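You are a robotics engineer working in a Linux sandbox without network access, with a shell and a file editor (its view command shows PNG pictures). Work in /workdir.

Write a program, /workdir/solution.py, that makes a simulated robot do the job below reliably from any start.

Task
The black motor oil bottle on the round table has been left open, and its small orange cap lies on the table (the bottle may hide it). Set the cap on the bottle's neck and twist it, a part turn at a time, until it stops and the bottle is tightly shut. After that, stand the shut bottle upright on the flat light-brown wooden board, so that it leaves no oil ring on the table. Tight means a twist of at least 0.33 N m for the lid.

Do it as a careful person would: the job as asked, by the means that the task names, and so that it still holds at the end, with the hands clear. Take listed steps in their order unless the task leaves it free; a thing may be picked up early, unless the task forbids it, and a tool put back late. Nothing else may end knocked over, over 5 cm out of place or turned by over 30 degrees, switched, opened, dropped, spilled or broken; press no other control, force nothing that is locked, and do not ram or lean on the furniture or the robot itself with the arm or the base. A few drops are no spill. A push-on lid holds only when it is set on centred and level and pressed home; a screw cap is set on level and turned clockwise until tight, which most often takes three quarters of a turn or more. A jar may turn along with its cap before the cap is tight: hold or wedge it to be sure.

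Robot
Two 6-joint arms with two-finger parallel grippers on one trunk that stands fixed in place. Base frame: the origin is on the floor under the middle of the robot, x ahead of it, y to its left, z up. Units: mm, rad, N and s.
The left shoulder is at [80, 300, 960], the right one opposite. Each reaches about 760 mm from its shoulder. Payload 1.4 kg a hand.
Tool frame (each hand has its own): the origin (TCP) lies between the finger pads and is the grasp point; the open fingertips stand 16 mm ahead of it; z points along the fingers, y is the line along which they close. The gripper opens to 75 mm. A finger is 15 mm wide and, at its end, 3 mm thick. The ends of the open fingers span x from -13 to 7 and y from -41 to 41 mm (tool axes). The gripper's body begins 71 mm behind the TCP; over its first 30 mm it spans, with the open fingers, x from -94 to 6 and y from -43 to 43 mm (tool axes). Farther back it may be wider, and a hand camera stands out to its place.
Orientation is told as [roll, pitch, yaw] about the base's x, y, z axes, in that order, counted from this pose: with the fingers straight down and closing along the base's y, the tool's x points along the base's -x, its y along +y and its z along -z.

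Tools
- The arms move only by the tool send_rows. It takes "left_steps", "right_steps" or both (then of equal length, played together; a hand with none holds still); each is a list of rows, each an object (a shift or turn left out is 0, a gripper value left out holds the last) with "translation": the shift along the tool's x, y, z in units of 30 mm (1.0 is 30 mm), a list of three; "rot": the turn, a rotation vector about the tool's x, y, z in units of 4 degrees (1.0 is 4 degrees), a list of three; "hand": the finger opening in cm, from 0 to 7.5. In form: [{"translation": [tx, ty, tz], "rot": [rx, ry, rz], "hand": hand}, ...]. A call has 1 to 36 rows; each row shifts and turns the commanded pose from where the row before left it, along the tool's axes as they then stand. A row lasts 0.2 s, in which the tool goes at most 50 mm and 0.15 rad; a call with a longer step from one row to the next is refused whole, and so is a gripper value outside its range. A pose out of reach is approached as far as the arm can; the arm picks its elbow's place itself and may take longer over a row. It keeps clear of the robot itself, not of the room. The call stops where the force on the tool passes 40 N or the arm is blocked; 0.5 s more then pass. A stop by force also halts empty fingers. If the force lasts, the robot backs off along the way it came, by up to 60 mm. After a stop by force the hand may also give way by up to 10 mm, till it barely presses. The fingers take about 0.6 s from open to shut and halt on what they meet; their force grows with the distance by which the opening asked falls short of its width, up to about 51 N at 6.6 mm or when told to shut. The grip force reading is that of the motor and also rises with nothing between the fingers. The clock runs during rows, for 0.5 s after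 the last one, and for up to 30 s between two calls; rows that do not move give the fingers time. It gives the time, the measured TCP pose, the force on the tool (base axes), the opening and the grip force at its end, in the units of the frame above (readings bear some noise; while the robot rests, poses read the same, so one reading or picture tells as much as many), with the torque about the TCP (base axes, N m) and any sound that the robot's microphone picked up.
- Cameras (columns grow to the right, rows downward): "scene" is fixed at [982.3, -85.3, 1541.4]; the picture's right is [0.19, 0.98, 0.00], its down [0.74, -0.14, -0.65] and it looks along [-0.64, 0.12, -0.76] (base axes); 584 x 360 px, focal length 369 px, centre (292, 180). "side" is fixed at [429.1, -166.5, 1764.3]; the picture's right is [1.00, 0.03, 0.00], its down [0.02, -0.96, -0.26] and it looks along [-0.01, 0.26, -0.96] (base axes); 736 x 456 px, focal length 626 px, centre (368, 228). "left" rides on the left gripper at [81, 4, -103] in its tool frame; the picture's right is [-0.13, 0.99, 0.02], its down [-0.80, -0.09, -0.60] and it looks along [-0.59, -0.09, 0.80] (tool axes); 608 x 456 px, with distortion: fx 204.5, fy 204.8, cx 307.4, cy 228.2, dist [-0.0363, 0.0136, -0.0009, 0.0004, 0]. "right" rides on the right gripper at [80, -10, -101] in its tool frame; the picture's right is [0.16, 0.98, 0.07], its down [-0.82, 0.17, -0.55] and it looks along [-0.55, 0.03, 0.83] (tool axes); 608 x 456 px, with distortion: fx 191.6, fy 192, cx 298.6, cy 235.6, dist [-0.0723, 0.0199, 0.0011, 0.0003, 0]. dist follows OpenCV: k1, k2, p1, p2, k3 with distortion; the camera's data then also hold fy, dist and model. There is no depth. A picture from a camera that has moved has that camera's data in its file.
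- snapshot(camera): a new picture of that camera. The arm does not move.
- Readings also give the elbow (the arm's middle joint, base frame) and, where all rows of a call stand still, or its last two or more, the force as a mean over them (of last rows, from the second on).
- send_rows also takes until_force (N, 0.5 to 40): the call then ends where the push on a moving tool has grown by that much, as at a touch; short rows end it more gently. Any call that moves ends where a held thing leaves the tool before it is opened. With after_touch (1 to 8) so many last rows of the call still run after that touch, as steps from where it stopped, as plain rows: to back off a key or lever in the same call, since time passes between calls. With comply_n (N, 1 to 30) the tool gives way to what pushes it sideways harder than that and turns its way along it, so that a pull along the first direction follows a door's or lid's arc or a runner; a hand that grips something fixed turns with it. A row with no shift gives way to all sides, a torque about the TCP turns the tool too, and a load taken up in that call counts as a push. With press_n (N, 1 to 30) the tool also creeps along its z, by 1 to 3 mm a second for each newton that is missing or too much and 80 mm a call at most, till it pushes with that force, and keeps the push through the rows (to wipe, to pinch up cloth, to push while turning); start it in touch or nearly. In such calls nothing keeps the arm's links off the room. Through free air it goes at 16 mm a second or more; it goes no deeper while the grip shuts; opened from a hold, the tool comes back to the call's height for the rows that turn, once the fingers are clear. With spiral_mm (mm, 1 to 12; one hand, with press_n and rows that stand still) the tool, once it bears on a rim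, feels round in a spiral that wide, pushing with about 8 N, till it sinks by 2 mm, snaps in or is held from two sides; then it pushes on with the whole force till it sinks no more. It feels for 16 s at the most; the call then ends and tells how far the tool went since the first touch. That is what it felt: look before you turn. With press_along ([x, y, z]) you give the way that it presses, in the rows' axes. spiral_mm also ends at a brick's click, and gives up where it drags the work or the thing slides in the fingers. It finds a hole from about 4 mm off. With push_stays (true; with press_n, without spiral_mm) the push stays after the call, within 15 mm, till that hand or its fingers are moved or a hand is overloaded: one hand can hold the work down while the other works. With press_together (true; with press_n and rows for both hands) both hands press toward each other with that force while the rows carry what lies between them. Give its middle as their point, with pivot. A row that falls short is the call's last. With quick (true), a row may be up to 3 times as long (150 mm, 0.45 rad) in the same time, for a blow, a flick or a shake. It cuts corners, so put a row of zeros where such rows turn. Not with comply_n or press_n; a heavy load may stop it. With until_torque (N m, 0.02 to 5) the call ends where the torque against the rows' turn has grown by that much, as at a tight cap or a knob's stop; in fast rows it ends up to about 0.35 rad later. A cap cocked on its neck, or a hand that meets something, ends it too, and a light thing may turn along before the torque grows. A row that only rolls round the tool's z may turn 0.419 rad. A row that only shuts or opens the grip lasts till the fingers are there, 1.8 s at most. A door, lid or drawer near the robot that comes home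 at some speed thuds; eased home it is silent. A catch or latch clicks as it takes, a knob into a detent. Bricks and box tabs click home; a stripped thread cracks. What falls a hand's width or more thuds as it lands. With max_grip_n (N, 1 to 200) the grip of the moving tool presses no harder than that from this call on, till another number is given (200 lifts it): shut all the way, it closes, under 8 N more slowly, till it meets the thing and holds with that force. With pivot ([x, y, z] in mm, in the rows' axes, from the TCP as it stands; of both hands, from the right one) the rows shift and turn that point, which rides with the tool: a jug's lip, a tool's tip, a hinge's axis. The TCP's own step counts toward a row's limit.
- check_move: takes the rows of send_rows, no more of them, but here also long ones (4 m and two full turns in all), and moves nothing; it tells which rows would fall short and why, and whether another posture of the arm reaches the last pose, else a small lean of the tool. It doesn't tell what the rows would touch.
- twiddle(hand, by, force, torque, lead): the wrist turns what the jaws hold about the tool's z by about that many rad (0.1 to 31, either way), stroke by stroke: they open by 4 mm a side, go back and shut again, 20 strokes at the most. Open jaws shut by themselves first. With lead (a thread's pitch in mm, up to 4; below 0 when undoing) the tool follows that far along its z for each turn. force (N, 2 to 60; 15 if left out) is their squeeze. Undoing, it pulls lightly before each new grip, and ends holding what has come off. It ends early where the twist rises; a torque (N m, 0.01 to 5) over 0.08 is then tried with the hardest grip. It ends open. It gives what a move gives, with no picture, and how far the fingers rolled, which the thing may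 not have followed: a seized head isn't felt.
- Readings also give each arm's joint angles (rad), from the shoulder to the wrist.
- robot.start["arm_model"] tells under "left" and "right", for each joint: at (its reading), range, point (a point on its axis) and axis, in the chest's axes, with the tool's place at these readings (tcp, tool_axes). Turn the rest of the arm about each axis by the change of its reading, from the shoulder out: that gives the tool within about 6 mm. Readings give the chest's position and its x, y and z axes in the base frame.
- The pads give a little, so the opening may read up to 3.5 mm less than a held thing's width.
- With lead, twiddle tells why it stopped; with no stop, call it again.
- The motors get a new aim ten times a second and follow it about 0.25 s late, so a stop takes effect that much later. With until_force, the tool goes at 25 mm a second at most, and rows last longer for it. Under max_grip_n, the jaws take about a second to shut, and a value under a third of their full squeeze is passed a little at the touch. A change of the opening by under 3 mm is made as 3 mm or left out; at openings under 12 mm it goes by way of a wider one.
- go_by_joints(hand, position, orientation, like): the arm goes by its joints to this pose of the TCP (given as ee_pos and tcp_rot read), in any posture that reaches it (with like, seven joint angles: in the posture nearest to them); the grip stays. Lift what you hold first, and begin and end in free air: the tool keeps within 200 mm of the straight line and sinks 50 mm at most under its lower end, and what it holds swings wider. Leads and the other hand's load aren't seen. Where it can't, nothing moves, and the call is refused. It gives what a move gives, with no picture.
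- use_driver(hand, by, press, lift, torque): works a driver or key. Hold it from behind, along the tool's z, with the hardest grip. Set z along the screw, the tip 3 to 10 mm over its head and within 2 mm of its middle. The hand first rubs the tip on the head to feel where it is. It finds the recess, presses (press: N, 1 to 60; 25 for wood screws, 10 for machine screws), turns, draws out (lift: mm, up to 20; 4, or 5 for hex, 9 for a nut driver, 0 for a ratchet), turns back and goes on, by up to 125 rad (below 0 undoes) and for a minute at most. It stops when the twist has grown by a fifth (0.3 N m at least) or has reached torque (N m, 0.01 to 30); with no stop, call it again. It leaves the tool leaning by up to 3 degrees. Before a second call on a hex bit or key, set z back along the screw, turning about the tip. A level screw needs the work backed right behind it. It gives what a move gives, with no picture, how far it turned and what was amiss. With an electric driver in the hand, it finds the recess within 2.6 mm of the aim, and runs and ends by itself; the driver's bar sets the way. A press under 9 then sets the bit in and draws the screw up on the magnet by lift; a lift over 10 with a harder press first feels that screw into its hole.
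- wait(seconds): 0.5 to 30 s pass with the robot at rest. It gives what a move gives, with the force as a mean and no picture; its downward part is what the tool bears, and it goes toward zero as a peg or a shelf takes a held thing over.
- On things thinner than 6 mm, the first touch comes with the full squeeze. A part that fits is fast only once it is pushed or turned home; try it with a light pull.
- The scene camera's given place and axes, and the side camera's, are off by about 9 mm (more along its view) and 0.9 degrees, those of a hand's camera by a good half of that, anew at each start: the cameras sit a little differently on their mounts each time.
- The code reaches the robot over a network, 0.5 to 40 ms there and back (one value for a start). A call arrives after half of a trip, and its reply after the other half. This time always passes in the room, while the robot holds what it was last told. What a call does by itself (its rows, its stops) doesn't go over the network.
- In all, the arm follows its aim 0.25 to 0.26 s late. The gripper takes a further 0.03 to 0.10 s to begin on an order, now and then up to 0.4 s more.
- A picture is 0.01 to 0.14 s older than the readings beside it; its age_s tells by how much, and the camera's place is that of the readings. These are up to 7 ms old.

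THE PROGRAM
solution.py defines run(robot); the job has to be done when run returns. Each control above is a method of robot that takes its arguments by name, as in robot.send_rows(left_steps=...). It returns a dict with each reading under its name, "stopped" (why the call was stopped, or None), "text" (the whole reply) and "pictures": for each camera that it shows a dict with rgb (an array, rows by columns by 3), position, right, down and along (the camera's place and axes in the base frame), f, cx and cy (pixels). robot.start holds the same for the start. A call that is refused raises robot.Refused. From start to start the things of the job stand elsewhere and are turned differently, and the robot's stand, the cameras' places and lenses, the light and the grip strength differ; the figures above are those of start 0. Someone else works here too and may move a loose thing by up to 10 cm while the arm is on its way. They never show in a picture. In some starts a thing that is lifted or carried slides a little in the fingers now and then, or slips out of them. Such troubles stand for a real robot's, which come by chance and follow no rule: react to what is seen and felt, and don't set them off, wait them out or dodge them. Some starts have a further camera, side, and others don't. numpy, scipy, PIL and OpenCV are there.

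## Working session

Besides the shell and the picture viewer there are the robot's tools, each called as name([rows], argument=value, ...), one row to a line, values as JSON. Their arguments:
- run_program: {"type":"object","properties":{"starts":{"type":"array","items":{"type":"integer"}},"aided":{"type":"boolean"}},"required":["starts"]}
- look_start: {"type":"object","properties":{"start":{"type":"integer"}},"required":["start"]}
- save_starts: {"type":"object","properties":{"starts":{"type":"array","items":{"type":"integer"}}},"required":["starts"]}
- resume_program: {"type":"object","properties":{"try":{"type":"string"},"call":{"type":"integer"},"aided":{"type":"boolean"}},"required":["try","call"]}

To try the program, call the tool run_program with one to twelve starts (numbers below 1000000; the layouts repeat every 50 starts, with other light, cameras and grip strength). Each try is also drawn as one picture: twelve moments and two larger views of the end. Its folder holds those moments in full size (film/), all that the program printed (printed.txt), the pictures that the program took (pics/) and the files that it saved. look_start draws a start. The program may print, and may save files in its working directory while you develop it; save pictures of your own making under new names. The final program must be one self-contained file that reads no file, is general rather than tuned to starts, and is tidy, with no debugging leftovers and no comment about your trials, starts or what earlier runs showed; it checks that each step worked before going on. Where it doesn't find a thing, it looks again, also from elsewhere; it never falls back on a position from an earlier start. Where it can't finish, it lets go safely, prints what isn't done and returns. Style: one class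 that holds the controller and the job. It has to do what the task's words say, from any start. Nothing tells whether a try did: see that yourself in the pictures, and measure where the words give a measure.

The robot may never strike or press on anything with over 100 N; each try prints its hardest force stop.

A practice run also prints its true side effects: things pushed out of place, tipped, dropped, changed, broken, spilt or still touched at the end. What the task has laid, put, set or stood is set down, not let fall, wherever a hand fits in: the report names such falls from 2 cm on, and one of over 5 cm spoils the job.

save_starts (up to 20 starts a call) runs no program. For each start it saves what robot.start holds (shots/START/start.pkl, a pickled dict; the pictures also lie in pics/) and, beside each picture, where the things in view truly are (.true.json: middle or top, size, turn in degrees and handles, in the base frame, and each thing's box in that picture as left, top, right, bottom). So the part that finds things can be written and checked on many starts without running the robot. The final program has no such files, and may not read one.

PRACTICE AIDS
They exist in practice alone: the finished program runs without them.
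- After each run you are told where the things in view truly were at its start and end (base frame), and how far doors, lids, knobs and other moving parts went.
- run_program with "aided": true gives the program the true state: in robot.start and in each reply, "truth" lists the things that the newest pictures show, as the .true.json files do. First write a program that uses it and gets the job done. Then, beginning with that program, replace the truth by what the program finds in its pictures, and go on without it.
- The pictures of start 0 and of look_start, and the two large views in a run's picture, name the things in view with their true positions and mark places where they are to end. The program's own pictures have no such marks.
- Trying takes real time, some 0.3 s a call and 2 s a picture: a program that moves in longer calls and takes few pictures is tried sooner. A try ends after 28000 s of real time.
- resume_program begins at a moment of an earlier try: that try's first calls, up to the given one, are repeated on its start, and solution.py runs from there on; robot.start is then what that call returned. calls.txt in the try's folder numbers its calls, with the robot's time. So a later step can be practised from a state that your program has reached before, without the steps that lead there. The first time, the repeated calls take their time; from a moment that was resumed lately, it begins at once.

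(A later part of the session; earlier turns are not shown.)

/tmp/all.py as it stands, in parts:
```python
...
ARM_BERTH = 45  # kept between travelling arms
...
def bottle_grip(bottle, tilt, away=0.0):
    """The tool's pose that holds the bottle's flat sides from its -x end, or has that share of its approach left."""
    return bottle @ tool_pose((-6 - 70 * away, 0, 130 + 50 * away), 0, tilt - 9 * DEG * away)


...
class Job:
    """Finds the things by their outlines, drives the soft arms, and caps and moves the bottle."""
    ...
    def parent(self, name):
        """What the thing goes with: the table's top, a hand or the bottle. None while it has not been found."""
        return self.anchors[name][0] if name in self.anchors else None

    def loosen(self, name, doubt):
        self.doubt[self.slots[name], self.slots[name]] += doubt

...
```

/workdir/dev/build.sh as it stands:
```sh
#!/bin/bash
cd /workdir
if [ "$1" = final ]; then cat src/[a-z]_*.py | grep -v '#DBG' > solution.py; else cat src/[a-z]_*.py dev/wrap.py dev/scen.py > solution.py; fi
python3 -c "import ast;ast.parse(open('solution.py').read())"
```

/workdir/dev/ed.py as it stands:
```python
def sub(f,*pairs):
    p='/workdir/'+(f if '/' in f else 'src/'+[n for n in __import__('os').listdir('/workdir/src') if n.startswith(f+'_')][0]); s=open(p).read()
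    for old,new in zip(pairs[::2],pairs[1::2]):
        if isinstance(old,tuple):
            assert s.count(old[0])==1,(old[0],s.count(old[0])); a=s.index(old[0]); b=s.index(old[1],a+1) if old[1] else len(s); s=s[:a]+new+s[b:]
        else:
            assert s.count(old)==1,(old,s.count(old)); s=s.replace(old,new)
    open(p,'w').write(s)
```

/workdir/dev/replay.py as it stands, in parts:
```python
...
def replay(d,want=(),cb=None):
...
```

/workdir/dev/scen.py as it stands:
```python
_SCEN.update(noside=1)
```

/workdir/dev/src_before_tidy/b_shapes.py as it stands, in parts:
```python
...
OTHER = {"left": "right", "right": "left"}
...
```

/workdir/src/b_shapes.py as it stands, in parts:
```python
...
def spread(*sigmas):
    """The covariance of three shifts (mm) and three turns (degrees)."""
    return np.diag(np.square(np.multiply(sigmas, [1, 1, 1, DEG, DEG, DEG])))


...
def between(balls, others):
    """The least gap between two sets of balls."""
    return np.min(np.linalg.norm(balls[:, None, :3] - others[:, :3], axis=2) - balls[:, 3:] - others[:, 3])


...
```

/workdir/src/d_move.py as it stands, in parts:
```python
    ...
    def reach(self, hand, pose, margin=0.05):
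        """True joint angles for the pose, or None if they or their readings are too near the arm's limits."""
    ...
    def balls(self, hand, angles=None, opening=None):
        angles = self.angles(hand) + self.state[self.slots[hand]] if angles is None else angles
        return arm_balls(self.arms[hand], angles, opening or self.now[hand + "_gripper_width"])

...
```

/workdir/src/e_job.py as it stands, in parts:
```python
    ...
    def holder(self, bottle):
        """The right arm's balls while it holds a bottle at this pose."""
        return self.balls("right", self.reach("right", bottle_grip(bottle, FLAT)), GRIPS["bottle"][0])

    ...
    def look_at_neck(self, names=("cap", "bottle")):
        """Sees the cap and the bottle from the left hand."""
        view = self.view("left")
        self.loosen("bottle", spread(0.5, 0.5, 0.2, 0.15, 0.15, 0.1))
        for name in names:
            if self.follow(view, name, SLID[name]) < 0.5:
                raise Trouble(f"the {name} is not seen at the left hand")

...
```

View /tmp/m1.png

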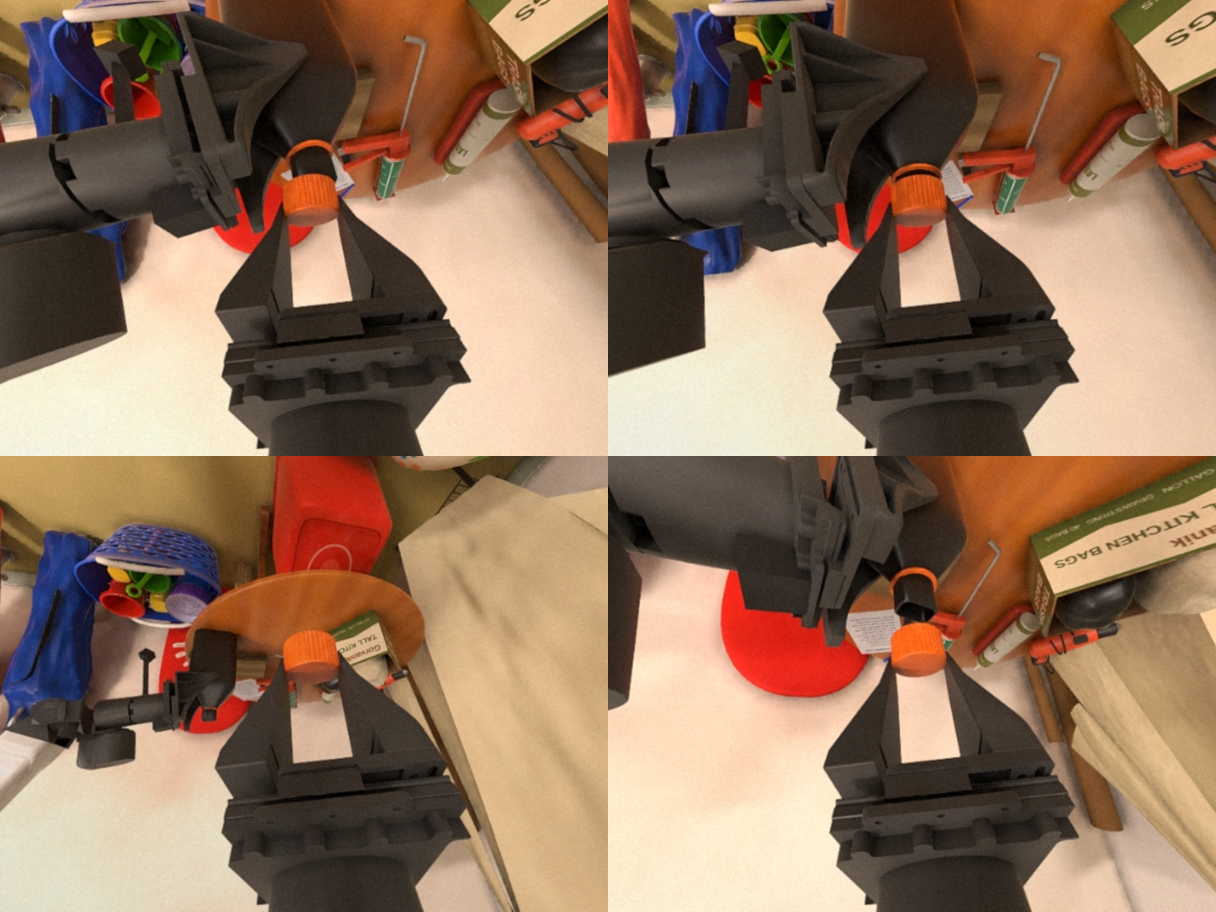

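```bash
cd /workdir && cat dev/replay.py; ls dev; sed -n 1,75p src/a_geom.py
```

```text
"""replay.py RUN [call[:zoom]...]: reruns the current source on a logged try; overlays at these snapshot calls."""
from lib import *
import lib,io,contextlib
exec(open('/workdir/dev/wrap.py').read(),lib.__dict__)
class Done(BaseException): pass
class Fake:
    class Refused(Exception): pass
    def __init__(s,log,want,cb): s.log=log; s.i=0; s.start=log[0][2]; s.want=want; s.cb=cb; s.pending=[]
    def flush(s):
        for i,J,v in s.pending: s.cb(i,J,v)
        s.pending=[]
    def __getattr__(s,n):
        def f(**kw):
            if n!='snapshot':
                s.flush()
                if s.want and s.i>=max(s.want): raise Done
            s.i+=1
            if s.i>=len(s.log) or s.log[s.i][0]!=n or kw.get('camera')!=s.log[s.i][1].get('camera'): print('DIVERGED',s.i); raise Done
            return s.log[s.i][2]
        return f
_view=Job.view
def replay(d,want=(),cb=None):
    F=Fake(pickle.load(open(d+'/log.pkl','rb')),want,cb)
    def view(J,c,p=None):
        v=_view(J,c,p); F.J=J
        if F.i in want: F.pending.append((F.i,J,v))
        return v
    Job.view=view; out=io.StringIO()
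    with contextlib.redirect_stdout(out):
        try: lib.run(F,None)
        except Done: pass
        F.flush()
    return out.getvalue(),F
if __name__=='__main__':
    d=glob.glob('/workdir/runs/'+sys.argv[1]+'*')[0] if '_start' not in sys.argv[1] else '/workdir/runs/'+sys.argv[1]; W={int(a.split(':')[0]):a.split(':')[1:] for a in sys.argv[2:]}; ims=[]
    def cb(i,J,v):
        k=int(W[i][0]) if W[i] else 1; im=overlay(J,v,None,k,.65)
        if W[i]:
            n=W[i][1] if len(W[i])>1 else 'bottle'; c=(project(v['lens'],apply(np.linalg.inv(J.eye(v))@J.pose(n,view=v),UP*(200 if n=='bottle' else 10)))*k).astype(int)
            im=cv2.getRectSubPix(im,(520,390),(float(c[0])+.5,float(c[1])+.5))
        cv2.putText(im,str(i),(5,20),0,.7,(0,0,255),2); ims.append(im)
    out,F=replay(d,W,cb); open('/workdir/dev/replay.txt','w').write(out)
    if ims: montage(ims,min(3,len(ims)))
ba.pkl
ba.py
ba2.py
ba3.py
ba5.py
build.sh
collect.py
ed.py
fing.py
fr.py
jid.py
kin.py
lash.py
last.sh
lib.py
m.png
m1.png
m_left.png
m_right.png
m_scene.png
m_side.png
mlog.py
mont.py
near.pkl
plan0.py
replay.py
replay.txt
s.sh
scen.py
show.sh
src_before_tidy
sum.sh
summ.py
t2.py
t_find.py
t_grip.py
t_ik.py
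t_plan.py
vis0.py
wrap.py
xlib.py
z1.png
z2.png
zoom.py
"""Shuts the oil bottle with its cap and stands it on the wooden board.

The things are found by laying their outlines on the pictures, which also calibrates the cameras and the arms.
The right hand holds the bottle on the table while the left hand sets the cap on and twists it tight.
After any trouble the hands draw back, the table is surveyed anew, and the job goes on from what is seen.
Units are mm, rad and N; a pose is a 4x4 matrix, and a thing's origin is the middle of its foot.
"""
import contextlib
import itertools

import cv2
import numpy as np
from scipy import ndimage
from scipy.interpolate import BPoly
from scipy.linalg import block_diag
from scipy.spatial import ConvexHull
from scipy.spatial.transform import Rotation

UP = np.array([0.0, 0.0, 1.0])
FINGERS_DOWN = np.diag([-1.0, 1.0, -1.0, 1.0])
DEG = np.pi / 180
OTHER = {"left": "right", "right": "left"}

# The things
BOTTLE_HEIGHT, CAP_HEIGHT, CAP_RADIUS, TABLE_RADIUS = 223.0, 21.7, 18.1, 394.0
BOARD_LENGTH, BOARD_WIDTH, BOARD_HEIGHT = 220.0, 120.0, 25.0
CLUTTER_HEIGHT = 170  # taken for whatever else lies on the table
GROUND = np.moveaxis(np.mgrid[320:850:5, -300:480:5, 0:1], 0, -1)[:, :, 0]  # a grid over the arms' working area

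# The robot
TRUNK_FRONT, TRUNK_TOP = 170, 855
ARM_BERTH = 45  # kept between travelling arms
STIFFNESS = np.array([80, 80, 80, 10, 10, 10]) * 1e3  # of each joint, in N mm / rad
FRICTION = np.array([5, 9, 7, 6, 6, 4]) * 1e-3  # by which a moving joint trails its aim
BACKLASH = np.array([2, 0, 0, 0, 0, 0]) * 1e-3  # by which it trails its reading
LOOKOUTS = {  # x, y, and heading and tilt in degrees
    "left": [(330, 380, -25, 28), (440, 180, -20, 22), (520, 220, -60, 30), (470, 40, 0, 30)],
    "right": [(350, -290, 25, 25), (420, -200, 40, 22), (500, -160, 80, 30), (380, -200, 20, 30)],
}
LOOKOUT_HEIGHT = 1025

# The job
OPEN, CAP_OPENING = 75, 54
GRIPS = {"bottle": (62, 200), "cap": (35, 26)}  # the opening that is read on each, and the hardest squeeze
FLAT, STEEP = 80 * DEG, 65 * DEG  # tilts of a hand on the bottle; only the flat one leaves the neck free
CARRY_HEIGHT = 25
CAP_WAY_OUT = [(0, 0, 0), (-32, 0, 3), (-32, 0, 70)]  # back from under whatever may overhang the cap, then up
FIRST_TURN, SEAT_TURN, LAST_TURN = -55 * DEG, -80 * DEG, -100 * DEG  # the left hand's headings from the bottle's x
LEAN = (0, -6 * DEG)  # of the cap, while its edge is hooked over the neck
SEATED = -18  # the height of a seated cap's foot over the bottle's mouth
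TIGHT = 0.33  # N m
FIRM = TIGHT + 0.17  # with a margin for the joints' friction
ATTEMPTS = 10
DIRECTIONS = 16  # in which outlines are sought

Trouble = RuntimeError


# Poses

def frame(shift=(0, 0, 0), turn=(0, 0, 0)):
    """The 4x4 pose with this origin and rotation vector."""
    pose = np.eye(4)
    pose[:3, :3] = cv2.Rodrigues(np.array(turn, float))[0]
    pose[:3, 3] = shift
    return pose


def rotvec(pose):
    return Rotation.from_matrix(pose[:3, :3]).as_rotvec()


def apply(pose, points):
    return np.asarray(points) @ pose[:3, :3].T + pose[:3, 3]
```

```bash
cd /workdir && cat src/b_shapes.py
```

```text
def ramp(value, zero, one):
    return np.clip((value - zero) / (one - zero), 0, 1)


def likeness(rgb, colour):
    """How well each pixel fits a named colour, from 0 to 1."""
    red, green, blue = np.moveaxis(rgb, -1, 0)
    warmth, redness = (red - blue) / (red + blue + 20), (red - green) / (red + green + 20)
    if colour == "black":
        return ramp(np.maximum(np.maximum(red, green), blue), 110, 60)
    if colour == "grey":
        return ramp(green, 150, 110) * ramp(np.maximum(np.abs(warmth), 1.5 * np.abs(redness)), 0.38, 0.24)
    if colour == "glossy":
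        return ramp(warmth, -0.12, -0.02) * ramp(red, 30, 60)
    if colour == "tan":
        return ramp(warmth, 0.03, 0.1) * ramp(redness, 0.24, 0.17) * ramp(green, 200, 160)
    return ramp(warmth, 0.2, 0.35) * ramp(redness, 0.1, 0.18) * ramp(redness, 0.6, 0.45)


def edge_maps(rgb, colour):
    """For each outward direction, how near each pixel is to an outline of something of that colour."""
    smooth = cv2.GaussianBlur(rgb, (0, 0), 1.0)
    dx, dy = (cv2.Sobel(smooth, -1, *order, scale=1 / 8) for order in ((1, 0), (0, 1)))
    xx, xy, yy = (np.einsum("ijk,ijk->ij", a, b) for a, b in ((dx, dx), (dx, dy), (dy, dy)))
    fits, maps = likeness(smooth, colour), []
    for angle in np.arange(DIRECTIONS) * 2 * np.pi / DIRECTIONS:
        c, s = np.float32(level(angle)[:2])
        across = np.abs(c * c * xx + 2 * c * s * xy + s * s * yy)
        strength = ramp(np.sqrt(across) - 1.5 * np.sqrt(np.abs(xx + yy - across)), 1.0, 4.5)
        inside = np.roll(fits, (round(3 * s), round(3 * c)), axis=(0, 1))
        edge = (63 * strength * inside).astype(np.uint8)
        maps.append(sum(cv2.dilate(edge, np.ones((size, size))) for size in (1, 3, 7, 13)))
    return np.array(maps)


def moved(points, twists):
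    """The points after each of several small motions (shift, then rotation vector)."""
    return points + twists[:, None, :3] + np.cross(twists[:, None, 3:], points)


def in_picture(view, points):
    """The pixels of points given in the camera's axes, and which of them lie in the picture."""
    pixels, size = project(view["lens"], points), np.array(view["rgb"].shape[1::-1])
    inside = np.clip(pixels, 4, size - 5)
    return inside, (inside == pixels).all(axis=-1) & (points[..., 2] > 10)


def support(view, colour, points, ends):
    """For stretches of outline in the camera's axes: their lengths, and how much the picture speaks for each."""
    if colour not in view["maps"]:
        view["maps"][colour] = edge_maps(view["rgb"], colour)
    pixels, shown = in_picture(view, points)
    dx, dy = np.moveaxis(project(view["lens"], ends) - pixels, -1, 0)
    column, row = np.moveaxis(pixels.round().astype(int), -1, 0)
    direction = np.round(np.arctan2(-dx, dy) * DIRECTIONS / (2 * np.pi)).astype(int) % DIRECTIONS
    length = np.minimum(np.hypot(dx, dy), 6)
    return length, length * shown * (view["maps"][colour][direction, row, column] / 252 - 0.4)


def agreement(view, stretches):
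    """The mean support of each of several placings of an outline, given as (colour, points, ends) for each part."""
    total, good = sum(np.sum(support(view, *stretch), axis=2) for stretch in stretches)
    return good / (total + 1)


def best_twist(view, seen, pieces, doubt):
    """The likely small motion that best lays the thing's outline on the picture, by shrinking random search."""
    def placed(points):
        return apply(seen, moved(points[::1 + len(points) // 30], tries @ root.T))

    root, best, random = np.linalg.cholesky(doubt), np.zeros((1, 6)), np.random.default_rng(0)
    for scale, count, keep in ((1.4, 1500, 80), (0.6, 1000, 50), (0.35, 600, 25), (0.2, 400, 10), (0.08, 200, 1)):
        tries = np.vstack([best, random.normal(random.choice(best, count), scale)])
        scores = agreement(view, [(colour, placed(points), placed(points + spans)) for points, spans, colour in pieces])
        best = tries[np.argsort(0.003 * np.sum(tries ** 2, axis=1) - scores)[:keep]]
    return root @ best[0]


def edges(view, seen, pieces, reach):
    """For outline points in plain view: their normal motion per twist, the way to the nearest edge, their length."""
    found = [np.zeros((0, 8))]
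    for points, spans, colour in pieces:
        pixels, shown = in_picture(view, apply(seen, points))
        if not shown.any():
            continue
        points, spans, pixels = points[shown], spans[shown], pixels[shown]
        along = project(view["lens"], apply(seen, points + spans)) - pixels
        length = np.linalg.norm(along, axis=1) + 1e-6
        along /= length[:, None]
        normal, steps = along[:, ::-1] * (1, -1), np.arange(-reach - 2.5, reach + 1.6, 0.5)
        profile = np.mean([sample(view["rgb"], (pixels + k * along)[:, None] + normal[:, None] * steps[:, None])
                           for k in (-1, 0, 1)], axis=0)
        rise = profile[:, 6:] - profile[:, 2:-4]
        rise = rise @ np.array([0.6, 0.8, 0.3]) if colour == "black" else np.linalg.norm(rise, axis=2)
        before, middle, after, steps = rise[:, :-2], rise[:, 1:-1], rise[:, 2:], steps[5:-3]
        merit = np.minimum(middle, 60) * likeness(profile[:, 1:-7], colour) * (middle > before) * (middle >= after)
        pick = np.arange(len(points)), np.argmax(merit * np.exp(-(steps / reach) ** 2), axis=1)
        miss = steps[pick[1]] + 0.25 * ((before - after) / np.minimum(before + after - 2 * middle, -1e-6))[pick]
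        motion = (project(view["lens"], apply(seen, moved(points, np.eye(6) * 1e-4))) - pixels) / 1e-4
        found.append(np.c_[np.sum(motion * normal, axis=2).T, np.where(merit[pick] > 7, miss, 1e3), length])
    found = np.vstack(found)
    return found[:, :6], found[:, 6], np.minimum(found[:, 7], 6)


def slope(pose_of, state):
    """How a pose shifts and turns, in its own axes, with each entry of the state."""
    back = np.linalg.inv(pose_of(state))
    change = np.array([back @ pose_of(state + step) for step in np.eye(len(state)) * 1e-5])
    return (change[:, [0, 1, 2, 2, 0, 1], [3, 3, 3, 1, 2, 0]] / 1e-5).T


def spread(*sigmas):
    """The covariance of three shifts (mm) and three turns (degrees)."""
    return np.diag(np.square(np.multiply(sigmas, [1, 1, 1, DEG, DEG, DEG])))


# Models of the things and the hands

def bottle_section(scale, z):
    return section(101.9 * scale, 59.1 * scale, 14.5 * scale, z, 4)


def block(length, width, height):
    return solid(section(length, width, 0, 0), section(length, width, 0, height), spacing=6)


def finger(side, opening, levels, cuts=()):
    """The part of a finger between levels of (z, least x, thickness)."""
    corners = [(x, side * (opening / 2 + y), z) for z, low, thick in levels for x in (low, 5.5) for y in (0, thick)]
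    return solid(corners, spacing=2, cuts=cuts)


SHAPES = {  # each thing's convex parts, with their colours
    "table": [(solid(circle(TABLE_RADIUS, 0, 24), circle(TABLE_RADIUS, -17.5, 24), spacing=12), "orange")],
    "bottle": [(solid(*map(bottle_section, (0.926, 1, 1, 0.314), (0, 4.6, 145.5, 195)), spacing=5), "black"),
               (solid(*map(bottle_section, (0.287, 0.287), (202, BOTTLE_HEIGHT)), spacing=2, cuts=[202]), "black"),
               (solid(circle(17.9, 199.5), circle(17.9, 200.7), spacing=2), "orange")],
    "cap": [(solid(circle(CAP_RADIUS, 0), circle(CAP_RADIUS, 20), spacing=2, cuts=[20]), "orange"),
            (solid(circle(17.2, CAP_HEIGHT - 0.1), circle(17.2, CAP_HEIGHT), spacing=2), "glossy")],
    "board": [(block(BOARD_LENGTH, BOARD_WIDTH, BOARD_HEIGHT), "tan")],
    "fingers": [(finger(side, OPEN, levels, cuts=(-10, -42)), "grey") for side in (1, -1) for levels in
                ([(14.3, -5.6, 2.5), (4, -15.7, 4.4), (-10, -25.4, 6.9)], [(-10, -25.4, 6.3), (-42, -46.3, 19.7)])],
}
TRUST = {"table": 10, "bottle": 150, "cap": 100, "board": 40, "fingers": 60}  # outline pixels that count at most
SEARCH = {"table": (10, 1, 5), "bottle": (8, 12, 5), "cap": (3, 1, 3), "board": (8, 18, 3)}  # step, turns, slack
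SURE = {"table": 0.5, "bottle": 0.6, "cap": 0.7, "board": 0.6}  # the share of an outline that has to fit
FOUND = {  # the doubt in a first guess
    "table": spread(20, 20, 12, 0.05, 0.05, 0.05), "bottle": spread(12, 12, 0.3, 0.1, 0.1, 10),
    "cap": spread(4, 4, 0.3, 0.1, 0.1, 0.1), "board": spread(8, 8, 0.3, 0.1, 0.1, 5),
}
SLID = {"bottle": spread(5, 3, 4, 1, 3, 1), "cap": spread(4, 0.5, 5, 1, 10, 0.1)}  # how far each may slide in a grip


def hand_parts(opening, with_camera):
    """The fingers, palm, wrist and camera of a hand, in its tool frame."""
    half = opening / 2 + 25
    boxes = [((-94, 6), (-half, half), (-55, -78)), ((-94, 6), (-43, 43), (-78, -100)),
             ((-80, -8), (-36, 36), (-100, -215))]
    boxes += [((70, 100), (-18, 18), (-98, -125))] * with_camera
    return ([finger(side, opening, [(15, -6, 2.5), (4, -16, 4), (-55, -58, 25)]) for side in (1, -1)]
            + [solid(list(itertools.product(*box)), spacing=100) for box in boxes])


def arm_balls(arm, angles, opening):
    """Balls (x, y, z, radius) that roughly fill a hand and its forearm."""
    fingers = [(-1, 1, 9, 7), (-10, 2, -15, 12)] + [(x, 12, -66, 16) for x in (-7, -31, -56, -81)]
    balls = np.array([(x, side * (opening / 2 + y), z, radius) for x, y, z, radius in fingers for side in (1, -1)]
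                     + [(x, y, -85, 19) for x in (-12, -44, -76) for y in (-27, 27)]
                     + [(-44, 0, z, 36) for z in (-125, -155, -185)] + [(40, 0, -115, 12), (86, 0, -110, 21)])
    balls[:, :3] = apply(forward(arm, angles)[0], balls[:, :3])
    out, (upper, fore, _) = level(angles[0] * arm["signs"][0]), arm["lengths"]
    lift, slant = angles[1], angles[1] + angles[2] - arm["crank"]
    elbow = arm["point"][1] + upper * (out * np.sin(lift) + UP * np.cos(lift))
    forearm = elbow + np.outer(np.linspace(0, fore, 7), out * np.sin(slant) + UP * np.cos(slant))
    return np.vstack([balls, np.c_[forearm, np.full(7, 38)]])


def foot_balls(bottle):
    """Balls that fill the foot of a bottle at this pose."""
    return np.c_[apply(bottle, [(-22, 0, 10), (0, 0, 10), (22, 0, 10)]), np.full(3, 32)]


def between(balls, others):
    """The least gap between two sets of balls."""
    return np.min(np.linalg.norm(balls[:, None, :3] - others[:, :3], axis=2) - balls[:, 3:] - others[:, 3])


def behind(balls, eye, points):
    """Which points one of the balls hides from eye."""
    rays, middles = points - eye, balls[:, :3] - eye
    along = np.clip(rays @ middles.T / np.sum(rays ** 2, axis=1, keepdims=True), 0, 1)
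    return np.any(np.linalg.norm(along[..., None] * rays[:, None] - middles, axis=2) < balls[:, 3], axis=1)


def outside(points, name, pose):
    """How far each point lies outside a thing at this pose."""
    return np.min([gap(part, apply(np.linalg.inv(pose), points)) for part, _ in SHAPES[name]], axis=0)


def off(balls, name, pose):
    """The least gap between the balls and a thing at this pose."""
    return np.min(outside(balls[:, :3], name, pose) - balls[:, 3])


# Poses of the job

def lookout(hand, number):
    """A pose above everything on the table, from which the hand's camera overlooks it."""
    x, y, heading, tilt = LOOKOUTS[hand][number]
    return tool_pose((x, y, LOOKOUT_HEIGHT), heading * DEG, tilt * DEG)


def bottle_grip(bottle, tilt, away=0.0):
    """The tool's pose that holds the bottle's flat sides from its -x end, or has that share of its approach left."""
    return bottle @ tool_pose((-6 - 70 * away, 0, 130 + 50 * away), 0, tilt - 9 * DEG * away)


def cap_grip(cap, tilt):
    """The tool's pose that holds the cap from its -x side."""
    return cap @ tool_pose((-4, 0, 21), 0, tilt)


def on_neck(bottle, turn, height, shift=(0, 0), lean=(0, 0)):
    """The cap's pose this high over the bottle's mouth, leaning about the bottle's x and y."""
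    return bottle @ frame((*shift, BOTTLE_HEIGHT + height), (*lean, 0)) @ frame(turn=turn * UP)
```

```bash
cd /workdir/dev && python3 replay.py 029_start142209 42:4:cap 50:4:cap 60:4:cap && tail -5 replay.txt | cut -c1-200; cd ..; grep -h -A1 -E "^ *[0-9]+ drive l.*mouth.* -1[3-9]\.[0-9]\]" runs/02[3-9]_*/out.txt | grep "follow le cap" | awk '{print $5}' | sort -n | head -20 | tr '\n' ' '
```

```text
 60 follow le bottle 0.74  mouth[ 0.4 -4.1 20.1]ax[-2.1  3.6]
Trouble: a place is out of the left arm's reach.
#60 t=132 free_hands
 60 drive l [518  35 997] d[ 0.4 -0.7  1.3] Mz=-0.06,-0.02 mouth[ 0.4 -4.1 20.1]ax[-2.1  3.6] 
#60 t=132 survey
0.47 0.61 0.70 0.77 0.78 0.80 0.81 0.81 0.83 0.83 0.84 0.85 0.85 0.86 0.86 0.86 0.88 0.88 0.88 0.89 
```

View /workdir/dev/m.png

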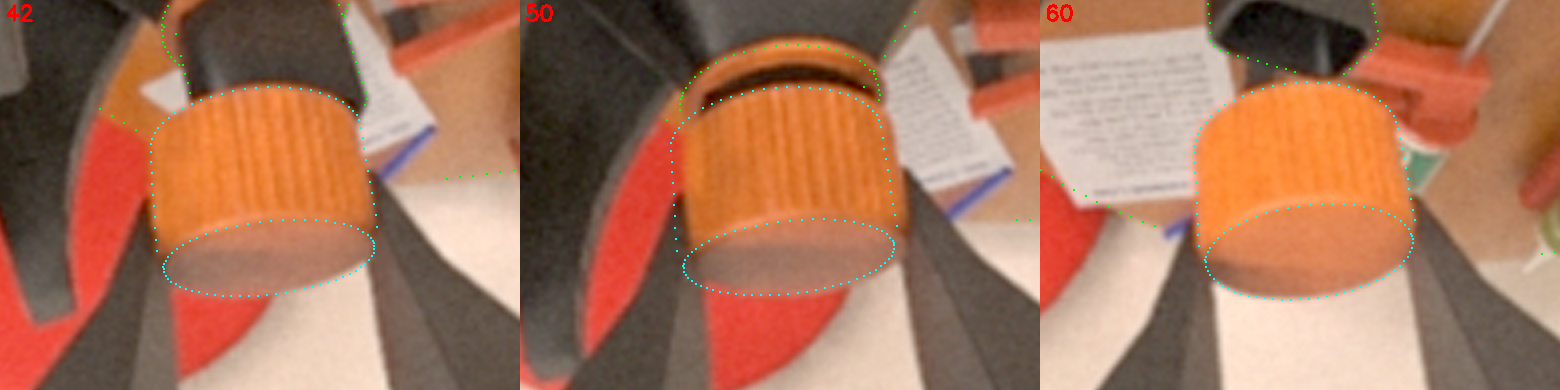

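```bash
cd /workdir/dev && sed -i 's/"cap": spread(4, 0.5, 5, 1, 10, 0.1)}  # how far each may slide in a grip/"cap": spread(4, 1.3, 5, 2, 10, 0.1)}  # how far each may slide in a grip/' ../src/b_shapes.py && grep -n '^SLID' ../src/b_shapes.py && cat lib.py | head -20 && ./build.sh && python3 replay.py 029_start142209 42:4:cap 50:4:cap && tail -4 replay.txt | cut -c1-200
```

```text
153:SLID = {"bottle": spread(5, 3, 4, 1, 3, 1), "cap": spread(4, 1.3, 5, 2, 10, 0.1)}  # how far each may slide in a grip
import sys,os,glob,pickle,time
os.environ['OMP_NUM_THREADS']='1'; os.environ['OPENBLAS_NUM_THREADS']='1'
sys.path.insert(0,'/workdir/dev')
from summ import truth
SRC=''.join(open(f).read() for f in sorted(glob.glob('/workdir/src/[a-z]_*.py'))); open('/tmp/all.py','w').write(SRC); exec(compile(SRC,'/tmp/all.py','exec'))
cv2.setNumThreads(1)
np.set_printoptions(precision=1,suppress=True,linewidth=200)
NAMES=dict(bottle='motor oil bottle',cap='lid',board='teak step',box='rag box')
def true_poses(th):
    if isinstance(th,list): th={t['name']:t for t in th}
    O={k:frame(th[n]['centre'][:2]+[th['teak step']['foot_top_z'][0]],th[n]['yaw']*DEG*UP) for k,n in NAMES.items() if n in th}
    b=th['rag box']; O['table']=frame(apply(frame(b['centre'][:2]+[O['board'][2,3]],(b['yaw']+83)*DEG*UP),[101,-174,0]))
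    return O
class Stub:
    def __init__(s,start): s.start=start
def shot(s): return pickle.load(open(f'/workdir/shots/{s}/start.pkl','rb'))
SHOTS=sorted(int(x) for x in os.listdir('/workdir/shots'))
def overlay(J,v,names=None,k=1,gamma=1):
    im=cv2.resize((255*(v['rgb'][:,:,::-1]/255)**gamma).astype(np.uint8),None,fx=k,fy=k,interpolation=cv2.INTER_CUBIC)
    for n in names or list(J.anchors)+(['fingers'] if v['camera'] in J.arms and J.now[v['camera']+'_gripper_width']>74 else []):
 47 drive l [532  29 972] d[-13.5   4.3  -1.4] Mz=-0.15,0.15 mouth[-0.2  1.5 -3.9]ax[-4.1 -1.9]  W=6.1
 48 drive l [519  35 968] d[-1.1  0.4 -5.2] Mz=0.03,-0.05 mouth[ -0.7   2.2 -11.2]ax[-0.1 -0.9]  W=6.1
 49 drive l [518  35 958] d[-1.9  0.1  0.9] Mz=0.04,0.1 mouth[ -2.    2.3 -14.9]ax[ 0.6 -0.4]  W=6.1
 50 follow le cap 0.70  mouth[ -0.8   5.5 -19.3]ax[ 3.9 -8.9]
```

```bash
cd /workdir && grep -n "Trouble" runs/029_start51700/out.txt; n=$(grep -n "Trouble" runs/029_start51700/out.txt | head -1 | cut -d: -f1); sed -n "$((n-14)),$((n+45))p" runs/029_start51700/out.txt | cut -c1-260
```

```text
28:Trouble: the left arm stopped in row 1 (left hand): the held thing left the tool; the commanded pose is now the measured one.
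69:Trouble: the left arm fell short.
77:Trouble: the left arm fell short.
 14 drive l [453  46 987] d[-1.3  0.2 -0.2] 
 15 follow le bottle 0.79  
 16 drive l [454  46 908] d[-1.1 -0.7 -2.5] 
 17 follow le bottle 0.89  
 18 drive l [468  31 896] d[-0.9 -0.5 -1. ] 
 19 follow le bottle 0.82  
 20 drive l [502  -4 861] d[ 0.7  1.4 -0.4] 
 21 grip l 52 -> 61.8 g=50.5
 21 choose_spot 1 [510 -20 731] 30
#21 t=44 carry_bottle [510 -20 731]
 22 drive r [ 350 -290 1025] d[-0.1  0.6 -0.2] 
 23 drive l [502  -3 886] d[-0.4  0.7 -3.2]  W=5.0
 27 drive l [504  -3 888] d[ 9.4 -6.4 33.5]  W=5.3
   !28 stopped in row 1 (left hand): the held thing left the tool; the commanded pose is now the measured one
Trouble: the left arm stopped in row 1 (left hand): the held thing left the tool; the commanded pose is now the measured one.
#31 t=55 free_hands
 32 grip l 75 -> 75.0 g=0.0
 33 drive l [462  45 973] d[-0.4 -1.5  0.4] 
 34 grip r 75 -> 75.0 g=0.0
 34 drive r [ 350 -289 1025] d[0. 0. 0.] 
#34 t=61 survey
 35 drive l [ 330  380 1025] d[-0.7 -1.  -0.4] 
 36 drive r [ 350 -290 1025] d[-0.4 -1.5 -0.2] 
 41 drive l [ 440  180 1025] d[-3.9  2.4 -1.1] 
 42 drive r [ 420 -200 1025] d[-0.  -0.8 -1.1] 
 44 find bottle True [0.72, 0.82, 0.6, 0.8, 0.63, 0.77] 
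 44 find table True [0.7, 0.64, 0.73, 0.59, 0.77, 0.66] 
 44 find board True [0.73, 0.99, 0.66, 0.96, 0.9, 0.75] 
 44 find cap True [0.96, 0.97, 0.92, 0.87] 
#44 t=75 take_bottle
 45 drive r [ 350 -290 1025] d[-0.1  1.5  0.3] 
 46 drive l [455  48 989] d[-1.1  0.2 -1.2] 
 47 follow le bottle 0.80  
 48 drive l [456  49 910] d[-1.3  0.6 -2.6] 
 49 follow le bottle 0.89  
 50 drive l [470  34 896] d[-0.9 -0.6 -1.1] 
 51 follow le bottle 0.82  
 52 drive l [503  -2 861] d[ 1.   1.4 -1.6] 
 53 grip l 52 -> 61.8 g=50.9
 53 choose_spot 1 [510 -20 731] 30
#53 t=101 carry_bottle [510 -20 731]
 54 drive r [ 350 -290 1025] d[-0.1  0.9  0.5] 
 55 drive l [504  -2 885] d[ 1.8  1.5 -1.8]  W=5.3
 59 drive l [504   0 887] d[ 0.5 -0.6  2.2]  W=5.5
 60 drive l [504 -22 888] d[ 2.1 -2.2  7.1]  W=5.5
#60 t=115 lower_bottle [510 -20 731]
 64 drive l [504 -22 871] d[ 1.9 -2.7  8.8]  W=5.5
 65 drive l [504 -22 873] d[-1.8 -1.1 -0.1] 
#65 t=120 release_bottle
 66 drive r [ 350 -290 1025] d[-0.2  0.9  0.3] 
 67 grip l 75 -> 74.8 g=0.1
 68 drive l [443 -58 922] d[-0.1  0.1  1. ] 
 69 follow le bottle 0.88  
#69 t=126 take_bottle
   !70 left hand out of reach, approached as far as the arm can: row 5 (row 5: the arm would meet the other arm; short by 5.0 mm and 0.017 rad)
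Trouble: the left arm fell short.
#73 t=131 free_hands
 74 grip l 75 -> 74.8 g=0.1
 74 drive l [438 -61 931] d[ 1.2 -0.6  0.9] 
 75 grip r 75 -> 75.0 g=0.0
```

```bash
cd /workdir && sed -n "73,100p" runs/029_start51700/out.txt | cut -c1-260; grep -l "would meet" runs/02*/out.txt; grep -h "would meet" runs/02*/out.txt | cut -c1-220
```

```text
 75 grip r 75 -> 75.0 g=0.0
 75 drive r [ 349 -289 1025] d[0.  0.2 0. ] 
#75 t=133 survey
   !76 left hand out of reach, approached as far as the arm can: row 5 (row 5: the arm would meet the other arm; short by 7.0 mm and 0.017 rad)
Trouble: the left arm fell short.
#79 t=138 free_hands
 80 grip l 75 -> 74.8 g=0.0
 80 drive l [432 -63 937] d[ 0.7 -1.1  0.6] 
 81 grip r 75 -> 75.0 g=0.1
 81 drive r [ 349 -289 1025] d[0. 0. 0.] 
#81 t=140 survey
 83 drive l [ 330  380 1025] d[-1.3 -1.4 -0.5] 
 84 drive r [ 350 -290 1025] d[-0.3 -0.4 -0. ] 
 89 drive l [ 440  180 1025] d[-3.2  0.3 -1.3] 
 90 drive r [ 420 -200 1025] d[-0.8 -1.  -1. ] 
 92 find bottle True [0.86, 0.67, 0.78, 0.71, 0.77, 0.67] 
 92 find table True [0.72, 0.73, 0.72, 0.68, 0.81, 0.67] 
 92 find board True [0.77, 0.99, 0.51, 0.97, 0.93, 0.73] 
 92 find cap True [0.94, 0.97, 0.94, 0.87] 
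#92 t=157 take_bottle
 93 drive l [ 330  380 1025] d[3.6 1.1 1. ] 
 94 drive r [441 -61 989] d[ 0.2 -0.2 -0.9] 
 95 follow ri bottle 0.80  
 96 drive r [442 -60 908] d[-1.6  0.2 -1.1] 
 97 follow ri bottle 0.82  
 98 drive r [460 -49 894] d[-1.4 -1.8 -2.5] 
 99 follow ri bottle 0.92  
 100 drive r [503 -25 859] d[-2.3  0.6 -1.3] 
runs/021_start37/out.txt
runs/022_start12/out.txt
runs/022_start19/out.txt
runs/023_start12/out.txt
runs/029_start51700/out.txt
   !18 right hand out of reach, approached as far as the arm can: row 26 (row 26: the arm would meet the other arm; short by 7.0 mm and 0.0 rad)
   !22 left hand out of reach, approached as far as the arm can: row 1 (row 1: the arm would meet the other arm; short by 7.0 mm and 0.017 rad)
   !26 left hand out of reach, approached as far as the arm can: row 1 (row 1: the arm would meet the other arm; short by 7.0 mm and 0.017 rad)
   !132 right hand out of reach, approached as far as the arm can: row 9 (row 9: the arm would meet the other arm; short by 10.0 mm and 0.017 rad)
   !146 right hand out of reach, approached as far as the arm can: row 6 (row 6: the arm would meet the other arm; short by 6.0 mm and 0.017 rad)
   !161 right hand out of reach, approached as far as the arm can: row 6 (row 6: the arm would meet the other arm; short by 7.0 mm and 0.017 rad)
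   !128 right hand out of reach, approached as far as the arm can: row 4 (row 4: the arm would meet the other arm; short by 6.0 mm and 0.017 rad)
   !137 left hand out of reach, approached as far as the arm can: row 18 (row 18: the arm would meet the other arm; short by 6.0 mm and 0.0 rad)
   !147 left hand out of reach, approached as far as the arm can: row 18 (row 18: the arm would meet the other arm; short by 6.0 mm and 0.0 rad)
   !162 right hand out of reach, approached as far as the arm can: row 10 (row 10: the arm would meet the other arm; short by 8.0 mm and 0.017 rad)
   !70 left hand out of reach, approached as far as the arm can: row 5 (row 5: the arm would meet the other arm; short by 5.0 mm and 0.017 rad)
   !76 left hand out of reach, approached as far as the arm can: row 5 (row 5: the arm would meet the other arm; short by 7.0 mm and 0.017 rad)
```

View /workdir/dev/m.png

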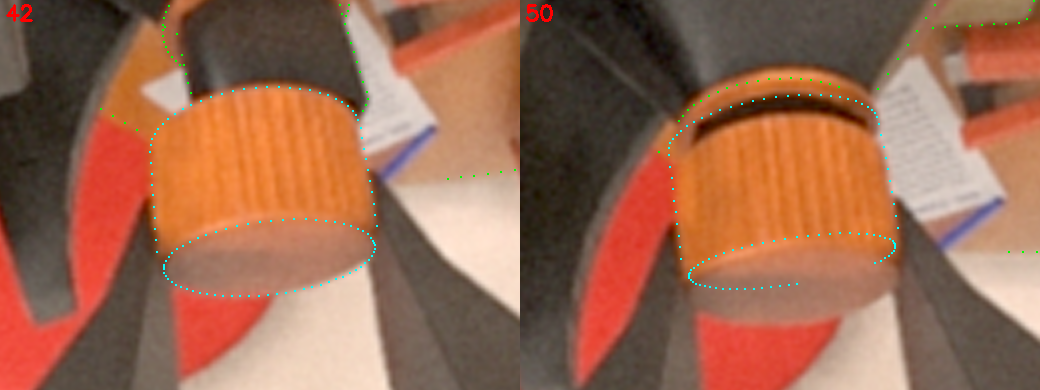

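```bash
cd /workdir/dev && sed -i 's/"cap": spread(4, 1.3, 5, 2, 10, 0.1)}/"cap": spread(4, 0.5, 5, 1, 10, 0.1)}/' ../src/b_shapes.py && python3 - <<'E'
from ed import sub
sub('e','''                self.look_at_neck(["cap"])
''','''                self.loosen("cap", spread(0.3, 1.5, 0.3, 0.5, 1, 0.1))  # the fingers give to a push from the side
                self.look_at_neck(["cap"])
''')
E
./build.sh && python3 replay.py 029_start142209 42:4:cap 50:4:cap && tail -2 replay.txt | cut -c1-200
cat > t3.py <<'E'
from replay import *
_drive=Job.drive
def drive(J,hand,path,**k):
    path=list(path)
    i=J.robot.i if hasattr(J.robot,'i') else None
    g=[between(J.balls(hand,a),J.balls(OTHER[hand])) for a in path]
    if g and min(g)<110 and len(path)>8 and J.parent('bottle')=='top':
        A=J.balls(hand,path[int(np.argmin(g))]);B=J.balls(OTHER[hand])
        D=np.linalg.norm(A[:,None,:3]-B[:,:3],axis=2)-A[:,3:]-B[:,3]; a,b=np.unravel_index(D.argmin(),D.shape)
        sys.stderr.write(f"{hand} t={J.now['t']} {np.round(g[:14])} {a} {A[a]} {b} {B[b]}\n")
    return _drive(J,hand,path,**k)
Job.drive=drive
replay('/workdir/runs/029_start51700',{85:[]},lambda *a:None)
E
python3 t3.py
```

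```text
 49 drive l [518  35 958] d[-2.  0.  1.] Mz=0.04,0.1 mouth[ -1.8   2.4 -14.8]ax[ 0.3 -0.5]  W=6.1
 50 follow le cap 0.94  mouth[  0.4   2.7 -14. ]ax[-0.2  0.2]left t=122.2 [115. 113. 109. 105. 100.  95.  91.  86.  83.  80.  77.  74.  73.  72.] 20 [ 304.5 -138.7 1023.8   36. ] 2 [ 335.7 -252.1 1043.3   12. ]
left t=125.7 [71. 71. 71. 71. 70. 69. 68. 69. 71. 74. 79. 84. 87. 89.] 20 [ 291.8 -135.1 1065.9   36. ] 6 [ 328.9 -244.5 1098.1   16. ]
left t=132.9 [70. 71. 71. 70. 68. 67. 68. 69. 73. 77. 80. 80. 82. 85.] 20 [ 288.7 -137.1 1065.2   36. ] 6 [ 328.9 -244.6 1098.1   16. ]
left t=139.7 [ 72.  73.  73.  74.  76.  78.  80.  83.  88.  92.  99. 109. 121. 136.] 20 [ 293.1 -140.1 1040.6   36. ] 2 [ 335.3 -252.3 1043.    12. ]
```

View /workdir/dev/m.png

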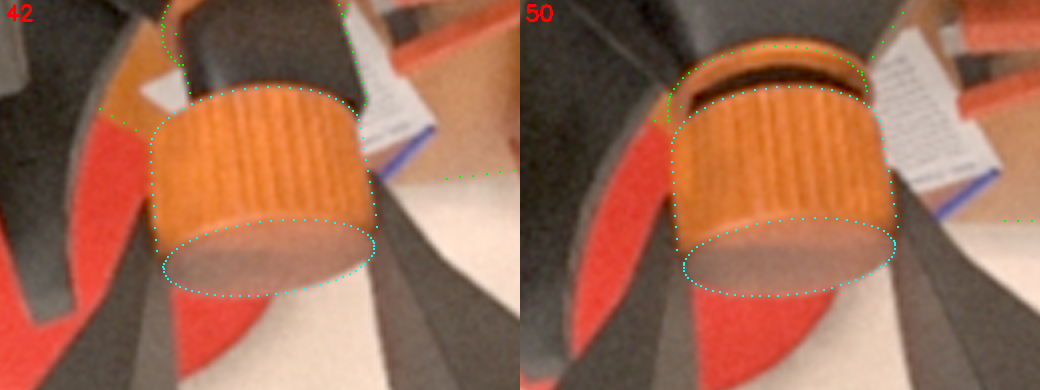

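```bash
cd /workdir/dev && python3 - <<'E'
from ed import sub
sub('e','''                return 3
            if between(fetch, self.holder(spot)) < 13 * spare:
''','''                return 3
            leaving = self.balls(hand, self.reach(hand, bottle_grip(spot, tilt, 1)))
            if hand == "left" and between(leaving, self.balls("right")) < 2 * ARM_BERTH:
                return 3
            if between(fetch, self.holder(spot)) < 13 * spare:
''')
E
./build.sh; cat t_plan.py | head -40; python3 replay.py 029_start51700 22 >/dev/null; grep choose_spot replay.txt
cat > t4.py <<'E'
from replay import *
from multiprocessing import Pool
def f(d):
    old=[l for l in open(d+'/out.txt') if 'choose_spot' in l or 'grip l 52' in l]
    if not any('grip l 52' in l for l in old): return None
    n=int(old[1].split()[0]) if 'grip l 52' in old[0] else None
    if n is None: return None
    out,F=replay(d,{n+1:[]},lambda *a:None)
    new=[l for l in out.splitlines() if 'choose_spot' in l or 'Trouble' in l]
    return os.path.basename(d),old[1].strip(),new[:1]
with Pool(4) as p:
    for r in p.map(f,sorted(glob.glob('/workdir/runs/02[3-69]_*'))):
        if r: print(r)
E
timeout 550 python3 t4.py
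```

```text
from lib import *
def one(s):
    st=shot(s); th=truth(s); O=true_poses(th); J=Job(Stub(st)); t=time.time()
    for n in('table','bottle','board','cap'): J.suppose(n,'floor' if n=='table' else 'top',O[n],FOUND[n])
    g=apply(np.linalg.inv(O['box']),GROUND); sz=th['rag box']['size']; J.bare=1.0*((abs(g[...,0])>sz[0]/2)|(abs(g[...,1])>sz[1]/2))
    try:
        h,tl,tu=J.bottle_plan(); J.attach('bottle','top',np.zeros((6,6)),tu); b=J.pose('bottle'); f=lambda p:f"{p[:2,3].astype(int)}{heading_of(p[:3,0])/DEG:.0f}"
        r,spot=J.choose_spot(h,tl)
    except Trouble as e: return f'{s} {e}'
    return f"{s} {h[0]}{tl/DEG:.0f} {f(spot)} r{r}"
from multiprocessing import Pool
print(' | '.join(Pool(2).map(one,range(40))))
 21 choose_spot 1 [510 -20 731] 20
('024_start13', '20 choose_spot 0 [530  80 737] 30', [])
('024_start5', '20 choose_spot 0 [480  60 733] 30', [])
('025_start22', '19 choose_spot 0 [490  20 736] 30', [])
('025_start24', '19 choose_spot 0 [460  50 725] 30', [])
('025_start25', '19 choose_spot 0 [450  20 724] 30', [])
('025_start28', '20 choose_spot 0 [500  30 730] 20', [])
('025_start30', '19 choose_spot 0 [480  20 736] 30', [])
('026_start2002', '19 choose_spot 0 [500  20 740] 30', [])
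('026_start33', '19 choose_spot 0 [510  20 726] 30', [])
('026_start36', '19 choose_spot 0 [470 -10 740] 30', [])
('026_start4004', '20 choose_spot 0 [400  50 725] 20', [])
('029_start106728', '21 choose_spot 0 [500  30 728] 20', [' 21 choose_spot 0 [500  30 728] 20'])
('029_start131102', '20 choose_spot 1 [510 -20 738] 30', [' 20 choose_spot 2 [550 200 738] 30'])
('029_start51700', '21 choose_spot 1 [510 -20 731] 30', [' 21 choose_spot 1 [510 -20 731] 20'])
('029_start62305', '20 choose_spot 0 [480  60 733] 20', [' 20 choose_spot 0 [480  60 733] 20'])
('029_start73412', '21 choose_spot 2 [560 210 735] 30', [' 21 choose_spot 2 [560 210 735] 30'])
```

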